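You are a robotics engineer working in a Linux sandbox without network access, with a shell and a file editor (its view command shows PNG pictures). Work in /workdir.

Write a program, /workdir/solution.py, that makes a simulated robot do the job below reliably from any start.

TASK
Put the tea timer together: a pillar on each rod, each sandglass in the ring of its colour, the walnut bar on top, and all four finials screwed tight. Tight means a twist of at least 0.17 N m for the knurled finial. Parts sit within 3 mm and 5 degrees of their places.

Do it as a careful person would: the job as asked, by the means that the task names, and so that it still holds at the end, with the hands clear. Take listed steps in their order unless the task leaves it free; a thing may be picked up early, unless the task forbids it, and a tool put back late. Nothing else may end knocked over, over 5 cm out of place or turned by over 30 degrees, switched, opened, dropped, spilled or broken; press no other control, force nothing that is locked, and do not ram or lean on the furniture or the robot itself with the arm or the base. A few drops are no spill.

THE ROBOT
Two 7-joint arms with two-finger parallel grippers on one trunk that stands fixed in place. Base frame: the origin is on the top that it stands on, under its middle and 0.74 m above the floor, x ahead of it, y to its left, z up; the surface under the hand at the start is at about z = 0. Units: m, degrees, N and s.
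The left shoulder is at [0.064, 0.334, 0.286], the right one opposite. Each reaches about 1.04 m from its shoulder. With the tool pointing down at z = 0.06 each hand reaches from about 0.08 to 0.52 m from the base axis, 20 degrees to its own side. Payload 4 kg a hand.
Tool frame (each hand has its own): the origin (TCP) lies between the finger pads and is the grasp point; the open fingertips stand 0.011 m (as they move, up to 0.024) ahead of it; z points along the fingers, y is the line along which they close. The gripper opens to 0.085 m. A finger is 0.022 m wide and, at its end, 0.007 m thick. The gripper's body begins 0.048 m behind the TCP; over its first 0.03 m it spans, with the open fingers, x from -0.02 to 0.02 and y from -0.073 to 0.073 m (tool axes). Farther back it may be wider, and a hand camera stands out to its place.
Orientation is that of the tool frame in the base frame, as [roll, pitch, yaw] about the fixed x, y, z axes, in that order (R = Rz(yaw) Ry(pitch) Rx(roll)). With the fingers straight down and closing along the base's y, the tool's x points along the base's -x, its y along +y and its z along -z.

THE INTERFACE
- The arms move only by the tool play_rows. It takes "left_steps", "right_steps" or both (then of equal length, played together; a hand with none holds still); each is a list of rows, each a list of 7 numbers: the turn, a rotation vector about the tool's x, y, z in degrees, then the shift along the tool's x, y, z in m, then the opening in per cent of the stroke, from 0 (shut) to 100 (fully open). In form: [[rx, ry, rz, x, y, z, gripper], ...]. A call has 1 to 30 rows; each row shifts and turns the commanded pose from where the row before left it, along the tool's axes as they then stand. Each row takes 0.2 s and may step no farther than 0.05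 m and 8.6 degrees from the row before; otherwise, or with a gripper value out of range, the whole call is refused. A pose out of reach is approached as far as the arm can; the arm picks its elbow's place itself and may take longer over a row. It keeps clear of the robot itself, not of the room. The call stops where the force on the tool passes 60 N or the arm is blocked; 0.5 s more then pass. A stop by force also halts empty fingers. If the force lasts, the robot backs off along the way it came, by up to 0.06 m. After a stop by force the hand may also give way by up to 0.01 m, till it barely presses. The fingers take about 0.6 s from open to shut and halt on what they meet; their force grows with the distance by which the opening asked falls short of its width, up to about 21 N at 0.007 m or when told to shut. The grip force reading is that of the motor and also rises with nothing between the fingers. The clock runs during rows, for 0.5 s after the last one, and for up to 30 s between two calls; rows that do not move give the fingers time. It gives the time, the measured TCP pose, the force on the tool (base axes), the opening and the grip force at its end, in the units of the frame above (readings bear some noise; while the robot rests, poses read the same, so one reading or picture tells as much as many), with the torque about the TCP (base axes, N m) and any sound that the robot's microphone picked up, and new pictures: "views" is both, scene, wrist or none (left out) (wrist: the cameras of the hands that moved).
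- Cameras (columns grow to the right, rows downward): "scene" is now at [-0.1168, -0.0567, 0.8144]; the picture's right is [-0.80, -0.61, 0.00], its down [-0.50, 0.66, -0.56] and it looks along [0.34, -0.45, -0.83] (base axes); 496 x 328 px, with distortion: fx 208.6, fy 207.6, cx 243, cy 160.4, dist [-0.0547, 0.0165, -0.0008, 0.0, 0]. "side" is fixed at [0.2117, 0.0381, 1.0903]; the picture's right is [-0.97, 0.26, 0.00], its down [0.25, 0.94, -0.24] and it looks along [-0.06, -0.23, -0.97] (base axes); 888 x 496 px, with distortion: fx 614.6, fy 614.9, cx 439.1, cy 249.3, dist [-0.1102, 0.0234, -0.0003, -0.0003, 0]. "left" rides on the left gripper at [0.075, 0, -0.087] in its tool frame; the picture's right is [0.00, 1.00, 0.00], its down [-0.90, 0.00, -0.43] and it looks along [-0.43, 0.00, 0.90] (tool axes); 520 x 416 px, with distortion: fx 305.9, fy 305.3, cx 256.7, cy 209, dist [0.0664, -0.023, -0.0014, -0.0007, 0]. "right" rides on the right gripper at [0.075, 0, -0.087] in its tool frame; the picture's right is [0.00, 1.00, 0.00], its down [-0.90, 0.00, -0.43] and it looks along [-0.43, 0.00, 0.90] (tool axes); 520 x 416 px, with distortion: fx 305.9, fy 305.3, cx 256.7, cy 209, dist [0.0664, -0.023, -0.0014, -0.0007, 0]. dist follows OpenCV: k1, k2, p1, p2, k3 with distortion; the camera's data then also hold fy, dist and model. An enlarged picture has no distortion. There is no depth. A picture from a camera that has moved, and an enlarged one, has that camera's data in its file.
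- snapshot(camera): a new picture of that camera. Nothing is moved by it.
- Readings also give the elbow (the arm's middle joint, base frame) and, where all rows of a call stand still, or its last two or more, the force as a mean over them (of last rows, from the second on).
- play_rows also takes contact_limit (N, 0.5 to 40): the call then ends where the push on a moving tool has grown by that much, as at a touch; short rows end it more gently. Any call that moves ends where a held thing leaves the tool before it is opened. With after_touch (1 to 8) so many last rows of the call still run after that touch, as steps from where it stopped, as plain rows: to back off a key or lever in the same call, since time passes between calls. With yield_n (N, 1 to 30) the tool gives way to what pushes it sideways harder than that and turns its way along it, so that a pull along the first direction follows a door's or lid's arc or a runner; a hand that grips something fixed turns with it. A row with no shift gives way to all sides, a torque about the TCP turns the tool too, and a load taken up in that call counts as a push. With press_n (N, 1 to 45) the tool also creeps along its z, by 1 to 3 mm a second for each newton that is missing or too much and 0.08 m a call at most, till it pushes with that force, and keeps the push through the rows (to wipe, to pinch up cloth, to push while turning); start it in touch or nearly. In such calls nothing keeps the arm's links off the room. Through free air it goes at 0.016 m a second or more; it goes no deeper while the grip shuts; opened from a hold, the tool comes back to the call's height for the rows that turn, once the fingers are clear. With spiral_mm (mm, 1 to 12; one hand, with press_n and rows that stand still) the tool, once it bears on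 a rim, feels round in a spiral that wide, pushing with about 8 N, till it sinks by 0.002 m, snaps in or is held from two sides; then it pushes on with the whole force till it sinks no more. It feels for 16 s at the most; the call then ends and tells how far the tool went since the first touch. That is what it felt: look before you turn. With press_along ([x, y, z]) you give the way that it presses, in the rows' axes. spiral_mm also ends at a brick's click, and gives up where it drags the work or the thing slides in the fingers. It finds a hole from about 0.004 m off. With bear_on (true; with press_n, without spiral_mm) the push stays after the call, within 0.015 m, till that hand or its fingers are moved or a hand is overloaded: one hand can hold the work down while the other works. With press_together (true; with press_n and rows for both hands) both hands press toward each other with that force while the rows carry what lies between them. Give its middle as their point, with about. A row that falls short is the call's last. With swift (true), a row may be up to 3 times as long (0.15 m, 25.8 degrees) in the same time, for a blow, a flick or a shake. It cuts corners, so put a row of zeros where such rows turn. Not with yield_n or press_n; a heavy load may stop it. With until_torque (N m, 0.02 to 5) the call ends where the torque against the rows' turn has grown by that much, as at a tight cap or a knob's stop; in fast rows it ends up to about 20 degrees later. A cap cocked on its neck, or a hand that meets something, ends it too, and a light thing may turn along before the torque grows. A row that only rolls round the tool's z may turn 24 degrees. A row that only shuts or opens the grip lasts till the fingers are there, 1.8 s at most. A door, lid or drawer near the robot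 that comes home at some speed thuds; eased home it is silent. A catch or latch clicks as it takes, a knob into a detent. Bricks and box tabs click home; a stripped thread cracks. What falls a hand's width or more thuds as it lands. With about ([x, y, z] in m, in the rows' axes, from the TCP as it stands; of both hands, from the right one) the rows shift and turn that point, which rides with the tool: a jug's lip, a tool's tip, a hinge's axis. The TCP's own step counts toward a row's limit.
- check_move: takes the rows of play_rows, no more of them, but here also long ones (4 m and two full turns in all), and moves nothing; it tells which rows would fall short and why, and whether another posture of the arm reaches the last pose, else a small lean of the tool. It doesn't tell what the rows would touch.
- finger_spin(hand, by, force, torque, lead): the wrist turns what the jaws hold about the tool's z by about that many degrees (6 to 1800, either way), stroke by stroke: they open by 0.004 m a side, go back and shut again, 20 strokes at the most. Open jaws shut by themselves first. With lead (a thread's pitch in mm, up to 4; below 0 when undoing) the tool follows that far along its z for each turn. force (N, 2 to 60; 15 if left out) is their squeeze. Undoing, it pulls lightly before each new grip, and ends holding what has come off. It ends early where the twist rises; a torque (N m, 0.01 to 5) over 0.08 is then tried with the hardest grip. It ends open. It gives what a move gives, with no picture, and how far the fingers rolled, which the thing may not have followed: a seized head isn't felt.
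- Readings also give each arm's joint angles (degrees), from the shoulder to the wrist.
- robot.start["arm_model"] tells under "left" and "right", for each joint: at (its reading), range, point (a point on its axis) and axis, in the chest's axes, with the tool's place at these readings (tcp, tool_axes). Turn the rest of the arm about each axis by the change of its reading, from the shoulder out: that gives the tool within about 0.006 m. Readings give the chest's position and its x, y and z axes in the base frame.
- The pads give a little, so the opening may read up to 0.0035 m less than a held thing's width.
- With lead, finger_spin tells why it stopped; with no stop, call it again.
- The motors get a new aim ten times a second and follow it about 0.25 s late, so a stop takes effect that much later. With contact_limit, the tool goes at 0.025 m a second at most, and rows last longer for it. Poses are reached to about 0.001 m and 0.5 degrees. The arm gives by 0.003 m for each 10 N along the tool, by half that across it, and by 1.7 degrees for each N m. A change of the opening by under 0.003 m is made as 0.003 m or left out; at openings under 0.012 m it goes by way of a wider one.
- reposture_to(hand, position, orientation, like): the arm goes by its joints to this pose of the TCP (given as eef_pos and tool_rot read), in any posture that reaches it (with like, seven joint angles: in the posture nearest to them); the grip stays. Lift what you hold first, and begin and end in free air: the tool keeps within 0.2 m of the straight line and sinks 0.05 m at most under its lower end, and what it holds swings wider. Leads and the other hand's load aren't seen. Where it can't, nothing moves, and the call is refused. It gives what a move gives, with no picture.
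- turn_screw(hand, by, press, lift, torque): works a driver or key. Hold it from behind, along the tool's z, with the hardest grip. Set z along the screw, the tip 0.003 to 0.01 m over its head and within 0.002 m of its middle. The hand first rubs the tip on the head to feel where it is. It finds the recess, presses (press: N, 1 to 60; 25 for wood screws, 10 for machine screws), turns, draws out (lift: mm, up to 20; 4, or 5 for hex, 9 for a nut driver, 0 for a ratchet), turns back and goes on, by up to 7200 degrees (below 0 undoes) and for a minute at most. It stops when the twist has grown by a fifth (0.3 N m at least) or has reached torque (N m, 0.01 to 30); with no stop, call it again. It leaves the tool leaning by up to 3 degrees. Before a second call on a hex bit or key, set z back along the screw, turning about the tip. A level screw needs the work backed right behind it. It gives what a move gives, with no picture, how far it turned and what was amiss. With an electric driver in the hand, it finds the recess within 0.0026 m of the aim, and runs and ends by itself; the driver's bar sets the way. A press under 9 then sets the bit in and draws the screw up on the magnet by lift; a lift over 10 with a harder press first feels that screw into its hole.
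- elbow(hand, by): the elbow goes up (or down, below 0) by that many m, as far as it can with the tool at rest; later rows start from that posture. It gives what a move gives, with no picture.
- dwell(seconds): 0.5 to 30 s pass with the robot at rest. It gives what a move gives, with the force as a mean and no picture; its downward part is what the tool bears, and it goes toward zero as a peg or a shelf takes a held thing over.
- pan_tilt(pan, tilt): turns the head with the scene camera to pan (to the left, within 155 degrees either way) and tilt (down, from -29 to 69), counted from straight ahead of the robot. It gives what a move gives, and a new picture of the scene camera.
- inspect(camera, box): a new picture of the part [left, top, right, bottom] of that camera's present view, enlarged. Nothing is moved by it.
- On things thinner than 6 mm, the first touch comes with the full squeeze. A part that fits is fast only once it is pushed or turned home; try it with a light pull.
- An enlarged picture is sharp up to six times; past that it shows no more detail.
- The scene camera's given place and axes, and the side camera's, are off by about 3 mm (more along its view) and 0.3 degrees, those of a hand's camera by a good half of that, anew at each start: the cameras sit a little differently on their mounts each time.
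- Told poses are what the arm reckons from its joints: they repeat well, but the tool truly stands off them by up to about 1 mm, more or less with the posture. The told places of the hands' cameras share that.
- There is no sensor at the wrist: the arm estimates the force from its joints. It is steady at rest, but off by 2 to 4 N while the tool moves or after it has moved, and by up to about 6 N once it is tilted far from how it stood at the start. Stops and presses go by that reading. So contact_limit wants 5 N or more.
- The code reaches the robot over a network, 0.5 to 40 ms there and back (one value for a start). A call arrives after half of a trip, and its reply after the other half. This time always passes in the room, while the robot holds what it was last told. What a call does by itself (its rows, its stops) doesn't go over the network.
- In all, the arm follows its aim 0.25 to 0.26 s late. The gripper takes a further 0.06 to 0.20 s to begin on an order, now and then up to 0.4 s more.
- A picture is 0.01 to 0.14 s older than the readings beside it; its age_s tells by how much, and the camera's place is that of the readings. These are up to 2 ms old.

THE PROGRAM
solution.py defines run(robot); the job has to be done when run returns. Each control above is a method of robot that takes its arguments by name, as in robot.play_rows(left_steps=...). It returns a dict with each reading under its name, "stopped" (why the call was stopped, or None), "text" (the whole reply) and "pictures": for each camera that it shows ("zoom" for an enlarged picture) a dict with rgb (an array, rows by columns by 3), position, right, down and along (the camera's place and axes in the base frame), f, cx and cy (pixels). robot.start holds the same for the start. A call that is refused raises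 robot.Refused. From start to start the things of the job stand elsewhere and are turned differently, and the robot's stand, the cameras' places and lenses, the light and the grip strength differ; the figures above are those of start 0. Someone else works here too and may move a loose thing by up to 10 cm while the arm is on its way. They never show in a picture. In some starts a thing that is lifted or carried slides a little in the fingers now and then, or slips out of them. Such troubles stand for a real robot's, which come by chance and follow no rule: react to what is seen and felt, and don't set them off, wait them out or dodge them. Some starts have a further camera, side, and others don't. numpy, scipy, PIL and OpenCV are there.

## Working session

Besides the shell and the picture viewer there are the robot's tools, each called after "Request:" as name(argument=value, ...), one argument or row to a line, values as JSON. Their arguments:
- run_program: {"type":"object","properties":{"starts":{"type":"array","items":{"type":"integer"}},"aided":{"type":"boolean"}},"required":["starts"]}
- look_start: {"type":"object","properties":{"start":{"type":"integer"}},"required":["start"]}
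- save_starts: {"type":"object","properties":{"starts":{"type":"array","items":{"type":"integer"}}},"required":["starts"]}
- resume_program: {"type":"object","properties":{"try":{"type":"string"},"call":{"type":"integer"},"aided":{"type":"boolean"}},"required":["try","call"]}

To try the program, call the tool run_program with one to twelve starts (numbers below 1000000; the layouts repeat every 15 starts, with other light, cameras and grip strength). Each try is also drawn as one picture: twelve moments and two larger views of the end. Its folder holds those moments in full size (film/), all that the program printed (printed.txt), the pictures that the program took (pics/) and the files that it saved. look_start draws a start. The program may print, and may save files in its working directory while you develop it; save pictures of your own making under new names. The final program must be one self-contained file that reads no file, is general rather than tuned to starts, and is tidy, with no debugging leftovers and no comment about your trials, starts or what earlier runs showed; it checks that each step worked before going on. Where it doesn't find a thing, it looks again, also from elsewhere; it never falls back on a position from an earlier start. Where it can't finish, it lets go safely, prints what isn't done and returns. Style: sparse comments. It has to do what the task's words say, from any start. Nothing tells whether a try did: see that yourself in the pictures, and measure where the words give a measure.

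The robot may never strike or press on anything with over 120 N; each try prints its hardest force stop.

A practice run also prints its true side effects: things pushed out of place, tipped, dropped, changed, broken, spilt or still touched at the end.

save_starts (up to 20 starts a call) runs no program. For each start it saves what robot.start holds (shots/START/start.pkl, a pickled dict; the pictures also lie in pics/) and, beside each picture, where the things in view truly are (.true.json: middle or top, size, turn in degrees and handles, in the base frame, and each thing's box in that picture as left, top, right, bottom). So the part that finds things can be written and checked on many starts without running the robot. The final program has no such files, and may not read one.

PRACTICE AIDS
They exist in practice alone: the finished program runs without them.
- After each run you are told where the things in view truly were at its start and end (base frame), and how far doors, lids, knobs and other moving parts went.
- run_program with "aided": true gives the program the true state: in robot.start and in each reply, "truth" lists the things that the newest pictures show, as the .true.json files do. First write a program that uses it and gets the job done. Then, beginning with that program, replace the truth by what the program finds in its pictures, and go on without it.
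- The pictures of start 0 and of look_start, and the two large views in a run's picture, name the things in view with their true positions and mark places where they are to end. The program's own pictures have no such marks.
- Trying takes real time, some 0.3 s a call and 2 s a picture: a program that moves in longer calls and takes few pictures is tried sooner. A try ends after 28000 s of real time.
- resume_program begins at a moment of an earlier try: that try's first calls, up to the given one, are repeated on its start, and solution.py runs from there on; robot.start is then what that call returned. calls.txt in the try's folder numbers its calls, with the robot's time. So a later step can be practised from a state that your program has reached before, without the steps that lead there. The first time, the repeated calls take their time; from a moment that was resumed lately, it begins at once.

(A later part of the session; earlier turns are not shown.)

```bash
cd /workdir && cat src/e_sight.py
```

```text
# ---------------------------------------------------------------- pictures

# The least and greatest hue in degrees, and the saturations at which a colour begins and is full.
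HUES = {"red": (-35, 18, 0.12, 0.3), "walnut": (16, 50, 0.12, 0.28), "wood": (46, 88, 0.09, 0.2),
        "brass": (48, 86, 0.36, 0.56), "yellow": (72, 108, 0.16, 0.4), "green": (114, 180, 0.1, 0.28)}
GREY = 128.0


def tint(colours, hue):
    """How surely balanced colours have a hue, from 0 to 1."""
    red, green, blue = np.moveaxis(np.log(np.maximum(colours, 0) + 4), -1, 0)
    saturation = np.hypot(red - green, green - blue)
    if hue in HUES:
        low, high, pale, full = HUES[hue]
        angle = np.degrees(np.arctan2(green - blue, red - green))
        return ramp(angle, low - 5, low + 5) * ramp(angle, high + 5, high - 5) * ramp(saturation, pale, full)
    return ramp(np.abs(green - np.log(GREY) + 0.33), 0.72, 0.62) * ramp(saturation, 0.2, 0.13)


def balance(rgb):
    """The gains that make the picture's commonest pale colour, the table's, a plain grey."""
    colours = cv2.blur(np.float32(rgb), (5, 5))[::4, ::4].reshape(-1, 3)
    colours = colours[(colours.min(1) > 45) & (colours.max(1) < 235)]
    chroma = -np.diff(np.log(colours), axis=1)
    bins = np.arange(-0.3, 0.5, 0.01)
    counts = np.histogram2d(*chroma.T, [bins, bins], weights=np.exp(-(chroma ** 2).sum(1) / 0.05))[0]
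    peak = np.unravel_index(ndimage.gaussian_filter(counts, 1.5).argmax(), counts.shape)
    return GREY / np.median(colours[np.abs(chroma - bins[list(peak)]).max(1) < 0.04], axis=0)


def camera_pose(picture):
    return frame(picture["position"], np.stack([picture[key] for key in ("right", "down", "along")], 1))


def sample(image, pixels):
    pixels = np.float32(pixels)
    flat = pixels.reshape(-1, 2)
    flat = np.resize(flat, (len(flat) // 1000 + 1, 1000, 2))
    values = cv2.remap(image, flat, None, cv2.INTER_LINEAR, borderMode=cv2.BORDER_REPLICATE)
    return values.reshape((-1,) + image.shape[2:])[:pixels[..., 0].size].reshape(pixels.shape[:-1] + image.shape[2:])


def crossed(solid, eye, points, margin):
    """Whether the lines of sight to the points pass through a solid."""
    into, half = solid
    start, half = apply(into, eye), half + margin
    way = apply(into, points) - start
    flat = slice(-1 if len(half) == 2 else -3, None)
    with np.errstate(all="ignore"):
        a, b = [(side * half[flat] - start[flat]) / way[:, flat] for side in (-1, 1)]
        near, far = np.minimum(a, b).max(1), np.maximum(a, b).min(1)
        if len(half) == 2:
            square, toward = (way[:, :2] ** 2).sum(1), -way[:, :2] @ start[:2]
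            root = np.sqrt(toward ** 2 - square * (start[:2] @ start[:2] - half[0] ** 2))
            near, far = np.maximum(near, (toward - root) / square), np.minimum(far, (toward + root) / square)
    return (near < far) & (far > 0) & (near < 1 - 0.003 / np.linalg.norm(way, axis=1))


def hand_solids(tool, gap):
    """What the gripper hides from its own camera."""
    tip = fingertips(gap)
    parts = [((0.023, 0.008, 0.04), 0.004, tip - 0.04), ((0.026, 0.012, 0.04), 0.012, tip - 0.058),
             ((0.036, 0.030, 0.04), 0.014, tip - 0.082)]
    solids = [box(tool @ frame((0, side * (gap / 2 + out), 0)), size, foot)
              for size, out, foot in parts for side in (-1, 1)]
    return solids + [box(tool, (0.04, 0.146, 0.03), -0.078)]


class View:
    """A picture with its camera, and the parts of the robot that stand in its way."""

    def __init__(self, picture, balls, solids, gain=1.0, correction=np.eye(4)):
        self.rgb = np.float32(picture["rgb"] * gain)
        self.told = camera_pose(picture)
        self.pose = self.told @ correction
        self.focal = np.array([picture["f"], picture.get("fy", picture["f"])])
        self.centre = np.array([picture["cx"], picture["cy"]])
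        self.size = np.array(self.rgb.shape[1::-1])
        self.lens = picture.get("dist", np.zeros(5))
        self.balls, self.solids, self.tints = balls, solids, {}

    @property
    def eye(self):
        return self.pose[:3, 3]

    def project(self, points):
        local = (points - self.eye) @ self.pose[:3, :3]
        x, y = np.moveaxis(local[..., :2] / np.maximum(local[..., 2:], 1e-3), -1, 0)
        k1, k2, p1, p2, k3 = self.lens
        square = np.minimum(x * x + y * y, 3.0)
        scale = 1 + square * (k1 + square * (k2 + square * k3)) + 2 * (p1 * y + p2 * x)
        return np.stack([x * scale + p2 * square, y * scale + p1 * square], -1) * self.focal + self.centre

    def frames(self, points, border=3):
        pixels = self.project(points)
        ahead = (points - self.eye) @ self.pose[:3, 2] > 0.02
        return ahead & (pixels > border).all(-1) & (pixels < self.size - 1 - border).all(-1)

    def sees(self, points, solids=(), own=()):
        seen = self.frames(points)
        points = points[seen]
        reach = np.linalg.norm(points - self.eye, axis=1, keepdims=True)
        balls = self.balls[:, :3] - self.eye
        along = np.float32((points - self.eye) / reach) @ np.float32(balls.T)
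        passing = (along ** 2 > (balls ** 2).sum(1) - self.balls[:, 3] ** 2) & (along > 0) & (along < reach)
        hidden = passing.any(1)
        for group, margin in ((self.solids, 0.0005), (solids, 0.001), (own, -0.0005)):
            for solid in group:
                hidden |= crossed(solid, self.eye, points, margin)
        seen[seen] = ~hidden
        return seen

    def tinted(self, hue):
        if hue not in self.tints:
            self.tints[hue] = np.float32(tint(cv2.GaussianBlur(self.rgb, (0, 0), 0.7), hue))
        return self.tints[hue]


# ---------------------------------------------------------------- fitting edges

def edge_rows(hue, points, tangent, face, other, outward=None):
    """Points on an edge with its direction, the two faces that meet there, and the way out of its colour."""
    columns = np.broadcast_arrays(points, tangent, face, other, face + other if outward is None else outward)
    return hue, np.stack(columns, -2).reshape(-1, 5, 3)


def circle_edges(hue, at, radius, face=UP, side=1):
    out, along = spokes(int(12 + 1500 * radius))
    return [edge_rows(hue, at + radius * out, along, face, face, side * out)]


def lathe_edges(hue, profile, x=0.0):
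    """The rims and flanks of a turned shape, given by its radii and heights from the foot up."""
    profile = np.array([(0, profile[0][1]), *profile, (0, profile[-1][1])])
    faces, rows = unit(np.diff(profile, axis=0)[:, ::-1] * [1, -1]), []
    for (radius, z), *pair in zip(profile[1:-1], faces, faces[1:]):
        out, along = spokes(int(12 + 2000 * radius))
        rows.append(edge_rows(hue, (x, 0, z) + radius * out, along, *(a * out + b * UP for a, b in pair)))
    out = spokes(60)[0][:, None]
    for low, high, (a, b) in zip(profile, profile[1:], faces):
        if high[1] - low[1] > 0.003:
            radii, heights = np.linspace(low, high, 4 + int((high[1] - low[1]) / 0.005))[1:-1].T[..., None]
            facets = [a * out @ turn(2, side * np.pi / 60) + b * UP for side in (-1, 1)]
            rows.append(edge_rows(hue, (x, 0, 0) + radii * out + heights * UP, a * UP - b * out, *facets))
    return rows


def box_edges(hue, size):
    half, axes, rows = np.array(size) / 2, np.eye(3), []
    for i, j, k in ((0, 1, 2), (1, 2, 0), (2, 0, 1)):
        steps = np.linspace(-half[i], half[i], 3 + int(size[i] / 0.005))[1:-1, None] * axes[i] + half[2] * UP
        rows += [edge_rows(hue, steps + (a + b) * half, axes[i], a, b)
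                 for a in (axes[j], -axes[j]) for b in (axes[k], -axes[k])]
    return rows


@cache
def edges_of(kind, colour, upright):
    height, radius = HEIGHT.get(kind), WIDTH.get(kind, 0) / 2
    if kind == "pillar":
        rows = lathe_edges("brass", [(radius, 0), (radius, height)])
        rows += circle_edges("hole", height * UP, BORE) + circle_edges("hole", 0 * UP, BORE, -UP)
    elif kind == "glass":
        cap = [(radius - BEVEL, 0), (radius, BEVEL), (radius, CAP)]
        rows = lathe_edges(colour, cap) + lathe_edges(colour, [(out, height - z) for out, z in cap[::-1]])
    elif kind == "finial" and upright:
        rows = lathe_edges("brass", [(radius, 0), (radius, DRUM)]) + circle_edges("any", height * UP, 0.003)
    elif kind == "finial":
        rows = lathe_edges("brass", [(radius, 0), (radius, DRUM), *KNOB]) + circle_edges("hole", 0 * UP, 0.003, -UP)
    elif kind == "bar":
        rows = box_edges("walnut", BAR)
        rows += [row for x in RODS for row in circle_edges("hole", (x, 0, height), BAR_HOLE)]
    elif kind == "holder":
        rows = box_edges("wood", HOLDER)
        rows += [row for x in SOCKETS for row in circle_edges("any", (x, 0, HOLDER[2]), 0.0095)]
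    else:
        rows = box_edges("any", SLAB)
        rows += [row for x in RODS for row in lathe_edges("any", [(0.003, SLAB[2]), (0.003, 0.132)], x)]
        for hue, x in RINGS.items():
            rows += circle_edges(hue, (x, 0, SLAB[2]), RING_RADIUS)
            rows += circle_edges(hue, (x, 0, SLAB[2]), RING_BORE, side=-1)
        if colour == "walnut":
            rows += [(hue, part + np.outer([1, 0, 0, 0, 0], BAR_SEAT * UP)) for hue, part in box_edges(colour, BAR)]
    return np.concatenate([[hue] * len(part) for hue, part in rows]), np.concatenate([part for _, part in rows])


class Match:
    """The edges of a thing that a view should show, and the likely edges of the picture near them."""

    def __init__(self, view, thing, solids, reach):
        hues, rows = edges_of(thing.kind, thing.colour, thing.upright)
        toward = apply(inverse(thing.pose), view.eye) - rows[:, 0]
        facing = (rows[:, 2:4] * toward[:, None]).sum(-1) > 0
        marking = (rows[:, 2] == rows[:, 3]).all(-1)
        crease = facing.all(1) & ~marking
        shown = facing.any(1) & (~crease | (np.abs(rows[:, 2] * rows[:, 3]).sum(-1) < 0.5))
        points = apply(thing.pose, rows[:, 0])
        shown[shown] = ~np.any([crossed(own, view.eye, points[shown], -0.0005) for own in solids_of(thing)], 0)
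        self.view, self.whole = view, max((shown & ~crease).sum(), 1)
        shown[shown] = view.sees(points[shown], solids)
        hues, rows, points, self.crease = hues[shown], rows[shown], points[shown], crease[shown]
        self.hues, self.points, self.pixels = hues, rows[:, 0], view.project(points)
        along, out = [view.project(points + 1e-4 * rows[:, k] @ thing.pose[:3, :3].T) - self.pixels for k in (1, 4)]
        self.normals = unit(along[:, ::-1] * [1, -1])
        self.normals *= np.where((self.normals * out).sum(1, keepdims=True) < 0, -1, 1)
        self.scale = view.focal[0] / max(np.linalg.norm(thing.middle - view.eye), 0.08)
        self.reach = max(reach * self.scale, 2.5)
        self.offsets, self.merits = self.edges()

    def edges(self):
        steps = np.arange(-np.ceil(self.reach) - 4, np.ceil(self.reach) + 4.1, 0.5)
        line = self.pixels[:, None] + steps[:, None] * self.normals[:, None]
        beside = self.normals[:, None, ::-1] * [1, -1]
        colours = np.mean([sample(self.view.rgb, line + k * beside) for k in (-1, 0, 1)], 0)
        slope = ndimage.gaussian_filter1d(colours, 1.4, axis=1, order=1) * 2
        strength = np.linalg.norm(slope, axis=-1) / np.sqrt(ndimage.uniform_filter1d(colours.mean(-1), 9, axis=1) + 10)
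        inner, outer = np.roll(colours, 4, axis=1), np.roll(colours, -4, axis=1)
        fits = np.ones(strength.shape)
        for hue in set(self.hues) - {"any"}:
            k = self.hues == hue
            if hue == "hole":
                fits[k] = slope[k].sum(-1) > 0
            else:
                fits[k] = 0.25 + 0.75 * tint(inner[k], hue) * (1 - 0.6 * tint(outer[k], hue) * ~self.crease[k, None])
        before, after = np.roll(strength, 1, axis=1), np.roll(strength, -1, axis=1)
        peak = (strength > before) & (strength >= after) & (np.abs(steps) <= self.reach)
        merits = peak * fits * ramp(strength, 0.15, 0.9)
        offsets = steps + 0.25 * (before - after) / np.minimum(before + after - 2 * strength, -1e-6)
        best = np.argsort(-merits, axis=1)[:, :5]
        return np.take_along_axis(offsets, best, 1), np.take_along_axis(merits, best, 1)

    def moved(self, pose):
        """How far the thing's edges go along their normals if it takes another pose."""
        return ((self.view.project(apply(pose, self.points)) - self.pixels) * self.normals).sum(1)

    def pull(self, moved, blur):
        """The offset that each edge is drawn to, and how firmly."""
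        weights = self.merits * np.exp(-0.5 * ((self.offsets - moved[:, None]) / blur) ** 2)
        total = weights.sum(1)
        return (weights * self.offsets).sum(1) / (total + 1e-9), total / (total + 0.3)

    def support(self):
        """The merit of the picture's edge at each outline point."""
        blur = max(0.9, 0.0005 * self.scale)
        return (self.merits * np.exp(-0.5 * (self.offsets / blur) ** 2)).max(1, initial=0)[~self.crease]


def adjust(views, placed, solids, spread, reach):
    """The step, of about the given spread, for which placed(view, step) lies on each view's edges."""
    step, spread = np.zeros(len(spread)), np.array(spread) + 1e-7
    for share in (1.0, 0.4, 0.1):
        matches = [Match(view, placed(view, step), solids, share * reach) for view in views]
        slopes = [np.stack([match.moved(placed(match.view, step + 1e-4 * axis).pose) / 1e-4
                            for axis in np.eye(len(step))], 1) for match in matches]
        change = np.zeros(len(step))
        for sharpness in (0.7, 0.55, 0.4, 0.3, 0.22, 0.22):
            system, drive = np.diag(spread ** -2.0), -step / spread ** 2
            for match, slope in zip(matches, slopes):
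                blur = max(sharpness * match.reach, 0.7)
                offsets, weights = match.pull(slope @ change, blur)
                weights = weights / (blur + 0.3) ** 2
                system, drive = system + slope.T * weights @ slope, drive + slope.T @ (weights * offsets)
            change = np.linalg.solve(system, drive)
        step = step + change
    return step


def rated(view, thing, solids):
    """The thing with the share of its outline that is in sight, and how well the picture bears that out."""
    support = (match := Match(view, thing, solids, 0)).support()
    return replace(thing, seen=len(support) / match.whole, score=support.sum() / (len(support) + 5))


def fit(view, thing, solids, spread, reach, pivot=None):
    """The thing laid on the picture's edges; it may shift and turn by about spread in the pivot's axes."""
    pivot = frame(thing.middle) if pivot is None else pivot

    def placed(_, step):
        return replace(thing, pose=pivot @ nudge(step) @ inverse(pivot) @ thing.pose)

    return rated(view, placed(view, adjust([view], placed, solids, spread, reach)), solids)


# ---------------------------------------------------------------- finding things

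def grid(low, high, step):
    x, y = np.meshgrid(np.arange(low[0], high[0], step), np.arange(low[1], high[1], step), indexing="ij")
    return np.stack([x, y, 0 * x], -1)


def hue_of(thing):
    return {"bar": "walnut", "holder": "wood"}.get(thing.kind, thing.colour or "brass")


def stencils(thing, step):
    """For level cuts through a thing at the origin: the height, and what lies in and around it."""
    if thing.kind == "ring":
        out = np.linalg.norm(grid([-10 * step] * 2, [10.5 * step] * 2, step), axis=-1)
        off = np.abs(out - (RING_RADIUS + RING_BORE) / 2)
        yield SLAB[2], off < 0.0025, (off > 0.006) & (off < 0.011)
        return
    for solid in solids_of(thing)[:2 if thing.kind == "glass" else 1]:
        pose, half = inverse(solid[0]), solid[1]
        reach = step * np.ceil((np.linalg.norm(pose[:2, 3]) + np.linalg.norm(half) + 0.014) / step)
        distance = solid_distance(solid, grid([-reach] * 2, [reach + step / 2] * 2, step) + pose[2, 3] * UP)
        rise = half[-1] - 0.004 if thing.upright else 0.0
        for height in pose[2, 3] + np.arange(rise, min(0.03 - rise, rise - 0.001), -0.022):
            yield round(height, 3), distance < -0.001, (distance > 0.007) & (distance < 0.014)


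def spot(view, thing, near, within, solids, most):
    """The places, and headings, at which the view's colours best fit a thing that rests like this one."""
    is_long = thing.kind in ("holder", "bar")
    step = 0.005 if is_long else 0.003
    headings = np.radians(np.arange(0, 180, 7.5 if is_long else 180 if thing.upright else 15))
    colour = view.tinted(hue_of(thing))
    floor = grid(near - within, near + within, step)
    framed = np.argwhere(view.frames(floor + thing.middle))
    if not len(framed):
        return []
    floor = floor[tuple(slice(max(low - 8, 0), high + 9) for low, high in zip(framed.min(0), framed.max(0)))]
    cuts, scores = {}, []
    for angle in headings:
        total = weight = 0.0
        for height, *masks in stencils(replace(thing, pose=frame(rot=turn(2, angle)) @ thing.pose), step):
            if height not in cuts:
                seen = np.float32(view.sees(floor + height * UP, solids))
                cuts[height] = np.dstack([seen * sample(colour, view.project(floor + height * UP)), seen])
            inside, around = [cv2.filter2D(cuts[height], -1, mask / mask.sum(), borderType=cv2.BORDER_CONSTANT)
                              for mask in masks]
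            share = np.minimum(inside[..., 1], 2 * around[..., 1])
            contrast = inside[..., 0] / (inside[..., 1] + 0.02) - around[..., 0] / (around[..., 1] + 0.02)
            total, weight = total + share * contrast, weight + 0.8 * share + 0.2
        scores.append(total / weight)
    best, score = np.argmax(scores, 0), np.max(scores, 0)
    peaks = np.argwhere((score > 0.16) & (score == ndimage.maximum_filter(score, 9)))
    peaks = sorted(map(tuple, peaks), key=lambda peak: -score[peak])[:most]
    return [replace(thing, pose=frame(floor[peak], turn(2, headings[best[peak]])) @ thing.pose, score=score[peak])
            for peak in peaks]


def spot_base(view, near, within, solids):
    """Poses of the base that pairs of coloured rings point to."""
    rings = [ring for hue in RINGS for ring in spot(view, Thing("ring", frame(), hue), near, within, solids, 4)]
    seeds = []
    for a, b in combinations(rings, 2):
        span, way = RINGS[b.colour] - RINGS[a.colour], b.at - a.at
        if span and abs(np.linalg.norm(way) - span) < 0.008:
            pose = frame(a.at, turn(2, np.arctan2(way[1], way[0]))) @ frame((-RINGS[a.colour], 0, 0))
            seeds.append(Thing("base", pose, score=(a.score + b.score) / 2))
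    return seeds


def colour_field(views, hue, near, solids):
    """A function that tells for points around near how well the views agree on the hue being there."""
    step, low = 0.004, near * [1, 1, 0] - [0.16, 0.16, 0.004]
    cells = low + step * np.moveaxis(np.indices((81, 81, 42)), 0, -1)
    tints = np.array([sample(view.tinted(hue), view.project(cells)) * view.frames(cells) for view in views])
    live = ndimage.binary_dilation((tints > 0.3).sum(0) > 1)
    live[live] = np.min([cells[live][:, 2]] + [solid_distance(solid, cells[live]) for solid in solids], 0) > 0.001
    seen, values = np.array([view.sees(cells[live], solids) for view in views]), np.zeros(live.shape)
    values[live] = (seen.sum(0) > 1) * np.exp((seen * np.log(tints[:, live] + 0.1)).sum(0) / np.maximum(seen.sum(0), 1))
    strong = cells[ndimage.gaussian_filter(values, 1) > 0.3]
    return strong, lambda points: ndimage.map_coordinates(values, np.moveaxis((points - low) / step, -1, 0), order=1)


def marrow(kind):
    """Points in the coloured body of a thing and points just outside it, from its middle."""
    half, radius, around = HEIGHT[kind] / 2, WIDTH[kind] / 2, spokes(6)[0]
    if kind == "bar":
        plate = grid((-0.1, -0.015), (0.11, 0.02), 0.015).reshape(-1, 3)
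        return plate, np.concatenate([plate[1::3] + [0, y, 0] for y in (-0.03, 0.03)] + [np.outer([-0.12, 0.12], [1, 0, 0])])
    heights = {"pillar": np.linspace(0.003, 0.083, 9), "finial": [0.003, 0.009, 0.02],
               "glass": [0.003, 0.011, 0.022, 0.084, 0.092]}[kind]
    axis = np.outer(np.array(heights) - half, UP)
    core = [axis] + [axis[:2 if kind == "finial" else None] + 0.6 * radius * out for out in around]
    shell = [axis + (radius + 0.007) * out for out in around] + [np.outer([-half - 0.007, half + 0.007] * 4, UP)]
    return np.concatenate(core), np.concatenate(shell)


def unearth(views, thing, near, solids):
    """Poses, however odd, in which the views may show the thing near a point, with their scores over all views."""
    strong, field = colour_field(views, hue_of(thing), near, solids)
    if not len(strong):
        return []
    random, (core, shell), count = np.random.default_rng(len(strong)), marrow(thing.kind), 600

    def merit(poses):
        return field(apply(poses, core)).mean(-1) - 0.5 * field(apply(poses, shell)).mean(-1)

    poses = frame(random.choice(strong, count),
                  turn(2, random.uniform(0, 2 * np.pi, count)) @ turn(1, random.choice(TILTS[thing.kind], count)))
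    merits = merit(poses)
    for spread in np.geomspace(0.4 * np.abs(core).max(), 0.001, 60):
        spin = Rotation.from_rotvec(random.normal(size=(count, 3)) * spread / np.abs(core).max()).as_matrix()
        tries = poses @ frame(random.normal(size=(count, 3)) * spread * 0.6, spin)
        better = (gains := merit(tries)) > merits
        poses[better], merits[better] = tries[better], gains[better]
    seeds, axis, is_round = [], 2 * (thing.kind != "bar"), thing.kind == "finial"
    for pose in poses[np.argsort(-merits)][:(merits > 0.4 * merits.max()).sum()]:
        if all(np.linalg.norm(pose[:3, 3] - seed[:3, 3]) > (0.025 if is_round else 0.008)
               or not is_round and np.linalg.norm(pose[:3, axis] - seed[:3, axis]) > 0.45 for seed in seeds):
            seeds.append(pose)
    if is_round:
        rots = [turn(2, yaw) @ turn(1, tilt) for tilt in TILTS["finial"] for yaw in YAWS[::5 if tilt else 99]]
        seeds = [frame(apply(seed, core.mean(0)), rot) @ frame(-core.mean(0)) for seed in seeds[:3] for rot in rots]
    return [fit_all(views, thing, seed, solids) for seed in (seeds if is_round else seeds[:12])]


def fit_all(views, thing, middle, solids):
    """The thing laid on the edges of several views, from a rough pose of its middle."""
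    def placed(_, step):
        return replace(thing, pose=middle @ nudge(step) @ frame(-HEIGHT[thing.kind] / 2 * UP))

    spin = 0.004 / np.abs(marrow(thing.kind)[0]).max()
    for reach in (0.007, 0.003):
        middle = middle @ nudge(adjust(views, placed, solids, [0.004] * 3 + [spin] * 3, reach))
    shown = [rated(view, placed(view, np.zeros(6)), solids) for view in views]
    seen = np.array([one.seen for one in shown])
    return replace(shown[0], seen=np.sort(seen)[-2], score=seen @ [one.score for one in shown] / (seen.sum() + 0.1))
```

```bash
cd /workdir && cat src/f_eyes.py
```

```text
# ---------------------------------------------------------------- keeping track of things

WANTED = {("base", ""): 1, ("holder", ""): 1, ("bar", ""): 1, **{("glass", hue): 1 for hue in RINGS},
          ("pillar", ""): 4, ("finial", ""): 4}
PASS_MARK = {"base": 0.6, "holder": 0.52, "bar": 0.58, "glass": 0.4, "finial": 0.45, "pillar": 0.3}
KEEP_MARK = {"bar": 0.35, "glass": 0.24, "finial": 0.28}
HELD_MARK = {"bar": 0.45, "glass": 0.24, "finial": 0.36, "pillar": 0.2}
FALLEN_MARK, CLOSE = 0.4, 0.5
CELL = 0.01
CELLS = grid((-0.5, -0.9), (1.0, 0.9), CELL)


def standing(kind):
    """The usual ways in which a thing rests at the origin."""
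    return {"bar": [frame(BAR_REST * UP), frame()], "base": []}.get(kind, [frame()])


def lying(kind):
    return frame((-HEIGHT[kind] / 2, 0, WIDTH[kind] / 2), turn(1, np.pi / 2))


def settled(thing, solids):
    """The thing with the small errors taken out that its resting on something rules out; None if it rests on nothing."""
    axis, tilts = thing.pose[:3, 2], TILTS[thing.kind]
    if axis[2] < 0 and (thing.kind in ("pillar", "bar") or thing.kind == "glass" and axis[2] < -0.5):
        axis = -axis
    off = np.abs(tilts - np.arccos(min(axis[2], 1)))
    if off.min() < 0.004 / np.abs(marrow(thing.kind)[0]).max():
        axis = (turn(2, np.arctan2(axis[1], axis[0])) @ turn(1, tilts[off.argmin()]))[:, 2]
    across = unit(np.cross(axis, thing.pose[:3, 0]))
    pose = frame(thing.middle - HEIGHT[thing.kind] / 2 * axis, np.stack([np.cross(across, axis), across, axis], 1))
    skin = apply(pose, edges_of(thing.kind, thing.colour, False)[1][:, 0])
    gaps = np.min([skin[:, 2]] + [solid_distance(solid, skin) for solid in solids], 0)
    drop = gaps[skin[:, 2] < skin[:, 2].min() + 0.0015].min()
    return replace(thing, pose=shifted(pose, -drop * (abs(drop) < 0.004) * UP)) if gaps.min() < 0.004 else None


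def refit(view, thing, solids, reach):
    """A resting thing fitted anew, free to move as it could on what it rests on."""
    is_long = thing.kind in ("base", "holder", "bar") or not thing.upright
    tilt = 0.02 * (thing.kind == "pillar" and thing.support is not None)
    return fit(view, thing, solids, (reach, reach, 0, tilt, tilt, 10 * reach * is_long), reach)


def convincing(thing, share):
    mark = PASS_MARK[thing.kind] + 0.1 * (not thing.upright) - 0.17 * (thing.colour == "walnut")
    return thing.seen > share and thing.score > mark


def disc(radius):
    return np.linalg.norm(grid([-radius] * 2, [radius + CELL / 2] * 2, CELL), axis=-1) < radius + 0.003


class Ground:
    """What a run of views shows of the table: where it is bare, and what else stands on it."""

    def __init__(self):
        self.votes = np.zeros(CELLS.shape[:2])
        self.reset()

    def reset(self):
        self.views = []
        self.seen, self.bare, self.studied = np.zeros((3,) + CELLS.shape[:2], bool)

    @staticmethod
    def read(view, solids):
        seen = view.sees(CELLS, solids)
        return seen, seen & (sample(view.tinted("table"), view.project(CELLS)) > 0.5)

    def vote(self, view, solids):
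        seen, bare = self.read(view, solids)
        self.votes += 2 * bare - seen

    def add(self, view, solids):
        seen, bare = self.read(view, solids)
        self.views.append(view)
        self.seen |= seen
        self.bare |= bare
        self.studied |= ndimage.binary_erosion(seen & (np.linalg.norm(CELLS - view.eye, axis=-1) < CLOSE), disc(0.02))

    def outline(self):
        """The corners of the hull around the large bare stretches, as cell numbers."""
        labels = ndimage.label(ndimage.binary_opening(self.votes > 0, disc(0.02)))[0]
        sizes = np.bincount(labels.ravel(), labels.ravel() > 0)
        cells = np.argwhere(sizes[labels] > max(0.08 * sizes.max(), 1))
        return cv2.convexHull(np.int32(cells if len(cells) else [(0, 0)]))[:, 0]

    def table(self):
        return cv2.fillConvexPoly(np.zeros(self.votes.shape, np.uint8), self.outline()[:, ::-1].copy(), 1) > 0

    def holds(self, thing, margin=-0.02):
        """Whether the thing is that far within the table's outline."""
        cell = (thing.middle - CELLS[0, 0])[:2] / CELL
        return cv2.pointPolygonTest(self.outline(), cell.tolist(), True) * CELL > margin

    def edges(self):
        """The table's long edges with other things seen beyond them: the way out, and how far it is."""
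        outline, edges = self.outline(), []
        corners = cv2.approxPolyDP(outline, 2, True)[:, 0]
        for a, b in zip(corners, np.roll(corners, -1, axis=0)):
            out = unit((b - a)[::-1] * [1, -1])
            beyond = ndimage.map_coordinates(self.votes, (np.linspace(a, b, 20) + 4 * out).T, order=0)
            if np.linalg.norm(b - a) * CELL > 0.25 and (beyond < 0).mean() > 0.4:
                edges.append((*out, (outline @ out).max() * CELL + CELLS[0, 0, :2] @ out))
        return np.reshape(edges, (-1, 3))

    @staticmethod
    def room(space):
        """Each cell's distance from the known things and the robot's feet."""
        return np.min([solid_distance(solid, CELLS + 0.015 * UP) for solid in space.solids() + space.feet], 0)

    def clutter(self, space):
        """Points in whatever stands on the table besides the known things."""
        taken = self.seen & ~self.bare & ndimage.binary_erosion(self.table(), disc(0.02)) & (self.room(space) > 0.025)
        feet = CELLS[ndimage.binary_opening(taken, np.ones((2, 2)))]
        points = feet[:, None] + np.arange(0.01, 0.24, 0.015)[:, None] * UP
        clear = np.any([view.sees(points) & (sample(view.tinted("table"), view.project(points)) > 0.5)
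                        for view in self.views], 0)
        return points[np.cumsum(clear, 1) == 0]

    def clearings(self, space, thing, near, count):
        """Poses for the thing on bare spots, the nearest first; one that is not upright may also be laid down."""
        radius = 0.12 if thing.kind == "bar" else 0.04 if thing.upright else 0.06
        free = ndimage.binary_erosion(self.bare & self.table(), disc(radius)) & (self.room(space) > radius + 0.015)
        spots = CELLS[::4, ::4][free[::4, ::4]]
        spots = spots[np.argsort(np.linalg.norm(spots - near, axis=1))[:2 * count:2]]
        poses = [shifted(rest.pose, BAR_REST * UP) for rest in space.things if (rest.kind, thing.kind) == ("rest", "bar")]
        for i, spot in enumerate(spots):
            poses.append(frame(spot, turn(2, heading(thing.pose))))
            if not thing.upright and thing.kind != "bar":
                poses.append(frame(spot, turn(2, 2.4 * i)) @ lying(thing.kind))
        return poses

    def riddle(self, space, near):
        """The spot most likely to hold a missing thing; it then counts as studied."""
        open_cells = ndimage.binary_dilation(self.table(), disc(0.06), mask=~self.seen)
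        open_cells &= ~self.studied & (self.room(space) > 0.005)
        promise = ndimage.gaussian_filter(open_cells * np.where(self.bare, 0.05, 1.0 + self.seen), 2.2) * open_cells
        promise = np.minimum(promise, 0.8) * np.exp(-np.linalg.norm(CELLS - near, axis=-1) / 0.2)
        spot = CELLS[np.unravel_index(promise.argmax(), promise.shape)]
        self.studied |= np.linalg.norm(CELLS - spot, axis=-1) < 0.04
        return spot


class Eyes:
    """Takes pictures, and keeps the list of things true to them."""

    def __init__(self, drive):
        self.drive, self.space = drive, drive.space
        pictures = drive.reading["pictures"]
        self.gains = {camera: [balance(picture["rgb"])] for camera, picture in pictures.items()}
        self.corrections = {camera: np.eye(4) for camera in pictures}
        self.mounts = {arm: inverse(drive.tool(arm)) @ camera_pose(pictures[arm.name]) for arm in self.space.arms}
        self.ground, self.leads, self.unsure = Ground(), [], set()

    def view(self, camera, picture):
        drive, balls, solids = self.drive, [MAST[:-1] if camera == "scene" else MAST], list(TRUNK_SOLIDS)
        for arm in self.space.arms:
            if arm.name == camera:
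                balls += [arm.column, drive.balls(arm)[:10]]
                solids += hand_solids(drive.tool(arm), drive.gap(arm))
            else:
                balls += [arm.column, drive.balls(arm)]
        return View(picture, np.concatenate(balls), solids, np.median(self.gains[camera], 0), self.corrections[camera])

    def snapshot(self, camera):
        picture = self.drive.call("snapshot", camera=camera)["pictures"][camera]
        self.gains[camera].append(balance(picture["rgb"]))
        return self.view(camera, picture)

    def panorama(self, zoom=2.8):
        """The head camera's view, pieced together from enlarged parts."""
        whole = self.drive.call("snapshot", camera="scene")["pictures"]["scene"]
        size = np.array(whole["rgb"].shape[1::-1])
        focal, centre = zoom * whole["f"], zoom * np.array([whole["cx"], whole["cy"]])
        rgb = np.zeros((*np.int32(zoom * size[::-1]), 3), np.uint8)
        for share in np.ndindex(3, 3):
            corner = np.array(share) / 2 * (size - size / zoom)
            part = self.drive.call("inspect", camera="scene", box=np.int32([*corner, *corner + size / zoom]).tolist())
            part = part["pictures"]["zoom"]
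            scale = focal / part["f"]
            onto = np.c_[scale * np.eye(2), centre - scale * np.array([part["cx"], part["cy"]])]
            cv2.warpAffine(part["rgb"], onto, rgb.shape[1::-1], rgb, borderMode=cv2.BORDER_TRANSPARENT)
        return self.view("scene", {**part, "rgb": rgb, "f": focal, "cx": centre[0], "cy": centre[1]})

    def look_at(self, point, eyes=()):
        """A view of the point by a free hand's camera, from a place away from the given ones."""
        drive = self.drive
        options = [(stop.cost + np.linalg.norm(drive.miss(arm, stop.poses[0])), arm, stop.poses)
                   for arm in self.space.arms if arm not in drive.held
                   for stop in self.space.lookouts(arm, point, self.mounts[arm])
                   if all(np.linalg.norm((stop.poses[0] @ self.mounts[arm])[:3, 3] - eye) > 0.15 for eye in eyes)]
        for _, arm, poses in sorted(options, key=lambda option: option[0])[:4]:
            with suppress(Blocked):
                drive.travel(arm, poses)
                return self.snapshot(arm.name)
        return None

    def known(self, kind, colour=""):
        return [thing for thing in self.space.things if thing.kind == kind and colour in ("", thing.colour)]

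    def missing(self):
        return [key for key, count in WANTED.items() if len(self.known(*key)) < count]

    def move(self, thing, pose):
        for rider in self.space.things:
            if rider.support is thing:
                rider.pose = pose @ inverse(thing.pose) @ rider.pose
        thing.pose = pose

    def finds(self, view, kind, colour, near, within, besides=None):
        """Things of a kind that the view shows besides the known ones; doubtful ones are noted as leads."""
        others = [thing for thing in self.space.things if besides is None or besides not in (thing, thing.support)]
        solids = [solid for thing in others for solid in solids_of(thing)]
        rivals = [thing for thing in others if thing.kind not in ("holder", "rest")]
        for seeds in self.seeds(view, kind, colour, near, within, solids):
            fits = [refit(view, seed, solids, 0.008 if kind in ("base", "holder", "bar") else 0.005) for seed in seeds]
            for thing in sorted(fits, key=lambda thing: -thing.score):
                is_new = all(np.hypot(*(thing.middle - other.middle)[:2]) > 0.018 for other in rivals)
                if is_new and convincing(thing, 0.5) and (thing.support or self.stands_free(view, thing, solids)):
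                    rivals.append(thing)
                    if self.is_plain(view, thing):
                        yield thing
                    elif self.ground.holds(thing, 0.015):
                        self.leads.append((thing.score, thing.middle))

    def is_plain(self, view, thing):
        """Whether one view is enough to be sure of a find; a part that may have fallen takes several."""
        if thing.kind in WIDTH and self.drive.mishap is not None:
            return thing.support and np.linalg.norm(thing.middle - view.eye) < CLOSE
        return thing.upright and (thing.support or thing.kind != "pillar")

    def seeds(self, view, kind, colour, near, within, solids):
        """Lists of rough poses worth fitting."""
        if kind == "base":
            yield spot_base(view, near, within, solids)
        for holder in self.known("holder") if kind == "pillar" else []:
            pillars = [Thing(kind, holder.pose @ frame((x, 0, SOCKET_FLOOR)), support=holder) for x in SOCKETS]
            yield [pillar for pillar in pillars if np.abs(pillar.at - near).max() < within]
        yield [seed for pose in standing(kind) for seed in spot(view, Thing(kind, pose, colour), near, within, solids, 6)]
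        if kind in ("pillar", "glass", "finial"):
            yield spot(view, Thing(kind, lying(kind), colour), near, within, solids, 6)

    def stands_free(self, view, thing, solids):
        """Whether the thing is on the table and clear of the solids, with mostly bare table around it."""
        if thing.kind in WIDTH and Space.thing_gap(balls_of(thing), solids) < -0.004:
            return False
        reach = np.linalg.norm(solids_of(thing)[0][1][:2]) + 0.02 + 0.04 * (not thing.upright)
        points = thing.middle * [1, 1, 0] + reach * spokes(36)[0]
        points = points[view.sees(points, solids + solids_of(thing))]
        is_bare = sample(view.tinted("table"), view.project(points)) > 0.5
        return self.ground.holds(thing) and is_bare.sum() > 0.55 * len(points)

    def track(self, view, thing):
        """Brings a thing's place up to date; tells whether the view shows it."""
        is_close = np.linalg.norm(thing.middle - view.eye) < CLOSE
        near, far = [refit(view, thing, self.space.solids([thing]), reach) for reach in (0.003, 0.009)]
        found = far if far.score > near.score + 0.03 else near
        if not convincing(found, 0.06 if thing.kind == "base" else 0.25):
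            is_faint = near.seen > 0.25 and near.score > KEEP_MARK.get(thing.kind, 1)
            found = next(self.finds(view, thing.kind, thing.colour, thing.at, 0.13, thing), near if is_faint else None)
        if found and (is_close or np.linalg.norm(found.middle - thing.middle) > 0.02):
            self.move(thing, found.pose)
            thing.support = found.support
        return found is not None

    def shows(self, view, thing):
        """Whether the view shows the thing where it is thought to be."""
        found = fit(view, thing, self.space.solids([thing]), (0.001, 0.001, 0.002, 0.02, 0.02, 0), 0.003)
        return convincing(found, 0.25) and not strayed(found.pose, shifted(thing.pose, -0.002 * UP), 0.0045)

    def review(self, view):
        """Tracks the loose things that the view shows from close by, or that are not yet sure."""
        held = [thing for thing, _ in self.drive.held.values()]
        for thing in list(self.space.things):
            is_loose = thing.kind != "rest" and thing not in held and getattr(thing.support, "kind", "") != "base"
            if is_loose and (thing in self.unsure or np.linalg.norm(thing.middle - view.eye) < CLOSE):
                if rated(view, thing, self.space.solids([thing])).seen > 0.6 and self.track(view, thing):
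                    self.unsure.discard(thing)

    def take_in(self, view):
        """Tracks the known things, adds missing ones and maps the ground."""
        self.review(view)
        self.ground.vote(view, self.space.solids())
        for (kind, colour), count in WANTED.items():
            lacking = count - len(self.known(kind, colour))
            for thing in islice(self.finds(view, kind, colour, CELLS.mean((0, 1)), 0.8), lacking):
                self.space.things.append(thing)
                if kind == "bar" and thing.at[2] > BAR_REST / 2 and not self.known("rest"):
                    self.space.things.append(Thing("rest", shifted(thing.pose, -thing.at[2] * UP)))
        self.ground.add(view, self.space.solids())
        self.update_space()

    def update_space(self):
        self.space.fence(self.space.things, self.ground.edges())
        self.space.clutter = KDTree(self.ground.clutter(self.space))

    def search(self):
        """Looks with every camera, then from elsewhere for as long as something is missing."""
        self.ground.reset()
        self.unsure, mishap, visited = set(self.space.things), self.drive.mishap, []
        if "side" in self.gains:
            self.take_in(self.snapshot("side"))
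        self.take_in(self.panorama())
        for arm in self.space.arms:
            self.take_in(self.snapshot(arm.name))
        for pan in (-60, 0, 60):
            if not self.known("base"):
                self.drive.call("pan_tilt", pan=pan, tilt=60)
                self.take_in(self.panorama())
        near = np.mean([thing.at for thing in self.space.things] or [CELLS.mean((0, 1))], 0)
        if mishap is not None:
            near = mishap
            self.leads += [(0.42, near)] + [(0.33, thing.at) for thing in self.space.things if thing.kind not in WIDTH]
        for attempt in range(14):
            if not self.missing():
                break
            leads = [(score - 0.7 * np.linalg.norm(spot - near), spot) for score, spot in self.leads
                     if all(np.linalg.norm(spot - other) > 0.06 for other in visited)]
            spot = max(leads, key=lambda lead: lead[0])[1] if leads else self.ground.riddle(self.space, near)
            visited += [spot] * bool(leads)
            self.rummage(spot, 4 if leads or attempt > 7 else 1)
        self.leads, self.drive.mishap = [], mishap if self.missing() else None

    def rummage(self, spot, looks):
        """Looks at a spot from several sides for missing things, however they lie."""
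        views = []
        while self.missing() and len(views) < looks:
            view = self.look_at(spot, [view.eye for view in views])
            if view:
                views.append(view)
                self.take_in(view)
            if len(views) > 2 if view else len(views) == 2:
                for kind, colour in self.missing():
                    self.piece_together(views, Thing(kind, frame(), colour), spot)
            if not view:
                return

    def piece_together(self, views, wanted, spot):
        """Adds the wanted part if the views agree on it, and it rests on something and is not a known one."""
        solids = self.space.solids()
        twins = [solid for thing in self.known(wanted.kind) for solid in solids_of(thing)]
        found = unearth(views, wanted, spot, solids) if wanted.kind in WIDTH else []
        for thing in sorted(found, key=lambda thing: -thing.score):
            thing = thing.score > FALLEN_MARK + 0.1 * (thing.kind == "bar") and thing.seen > 0.3 and settled(thing, solids)
            if thing and self.ground.holds(thing) and Space.thing_gap(balls_of(thing), twins) > -0.004:
                self.space.things.append(thing)
                self.update_space()
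                return

    def calibrate(self, arm, base):
        """Finds how a hand's camera truly sits, from views of the base with the wrist rolled three ways."""
        points = np.concatenate([grid((-0.06, -0.06), (0.07, 0.07), 0.03).reshape(-1, 3) + z * UP for z in (0.21, 0.25)])
        poses = self.space.rolls(arm, base.at + points, np.radians(np.linspace(-100, 100, 9)))
        costs = self.space.pose_cost(arm, poses, STROKE, self.space.solids()) + 12 * np.linalg.norm(points - 0.2 * UP, axis=1)
        if not np.isfinite(costs.min()):
            return
        poses, views = poses[costs.argmin()], []
        self.drive.travel(arm, poses)
        for leg in (poses[:1], poses[1:5], poses[5:]):
            self.drive.follow(arm, leg)
            views.append(self.snapshot(arm.name))
            self.take_in(views[-1])

        def placed(view, step):
            return replace(base, pose=view.pose @ inverse(nudge(step[6:])) @ inverse(view.pose) @ base.pose @ nudge(step))

        spread = [0.005, 0.005, 0, 0, 0, 0.02] + [0.002] * 3 + [0.004] * 3
        step = adjust(views, placed, self.space.solids([base]), spread, 0.007)
        self.corrections[arm.name] = self.corrections[arm.name] @ nudge(step[6:])
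        self.move(base, base.pose @ nudge(step))

    def gauge(self, arm, view):
        """Measures how the held thing has tilted or slid in the fingers; tells whether the view shows it there."""
        thing, tool = self.drive.held[arm][0], self.drive.tool(arm)
        solids, swing = self.space.solids([thing]), 0.005 * (thing.kind == "bar")
        pads = frame(apply(tool, 0.01 * UP), turn(2, np.arctan2(tool[1, 1], tool[0, 1]) - np.pi / 2))
        found = fit(view, thing, solids, (0, 0.0003, 0, 0.004, 0.01, swing), 0.003, pads)
        seeds = [replace(thing, pose=pads @ frame(-drop * UP, turn(1, tilt)) @ inverse(pads) @ thing.pose)
                 for tilt in (0, -0.12, 0.12) for drop in (0, 0.007)]
        for sideways in (0, 0.003):
            slid = max((fit(view, seed, solids, (sideways, 0.0003, 0.005, 0.004, 0.1, swing), 0.006, pads) for seed in seeds),
                       key=lambda slid: slid.score)
            if slid.score > found.score + 0.05 + 20 * sideways and strayed(slid.pose, found.pose, 0.0014):
                found = slid
        is_held = found.seen > 0.2 and found.score > HELD_MARK[thing.kind]
        if is_held:
            self.drive.held[arm], thing.pose = (thing, inverse(tool) @ found.pose), found.pose
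        return is_held
```

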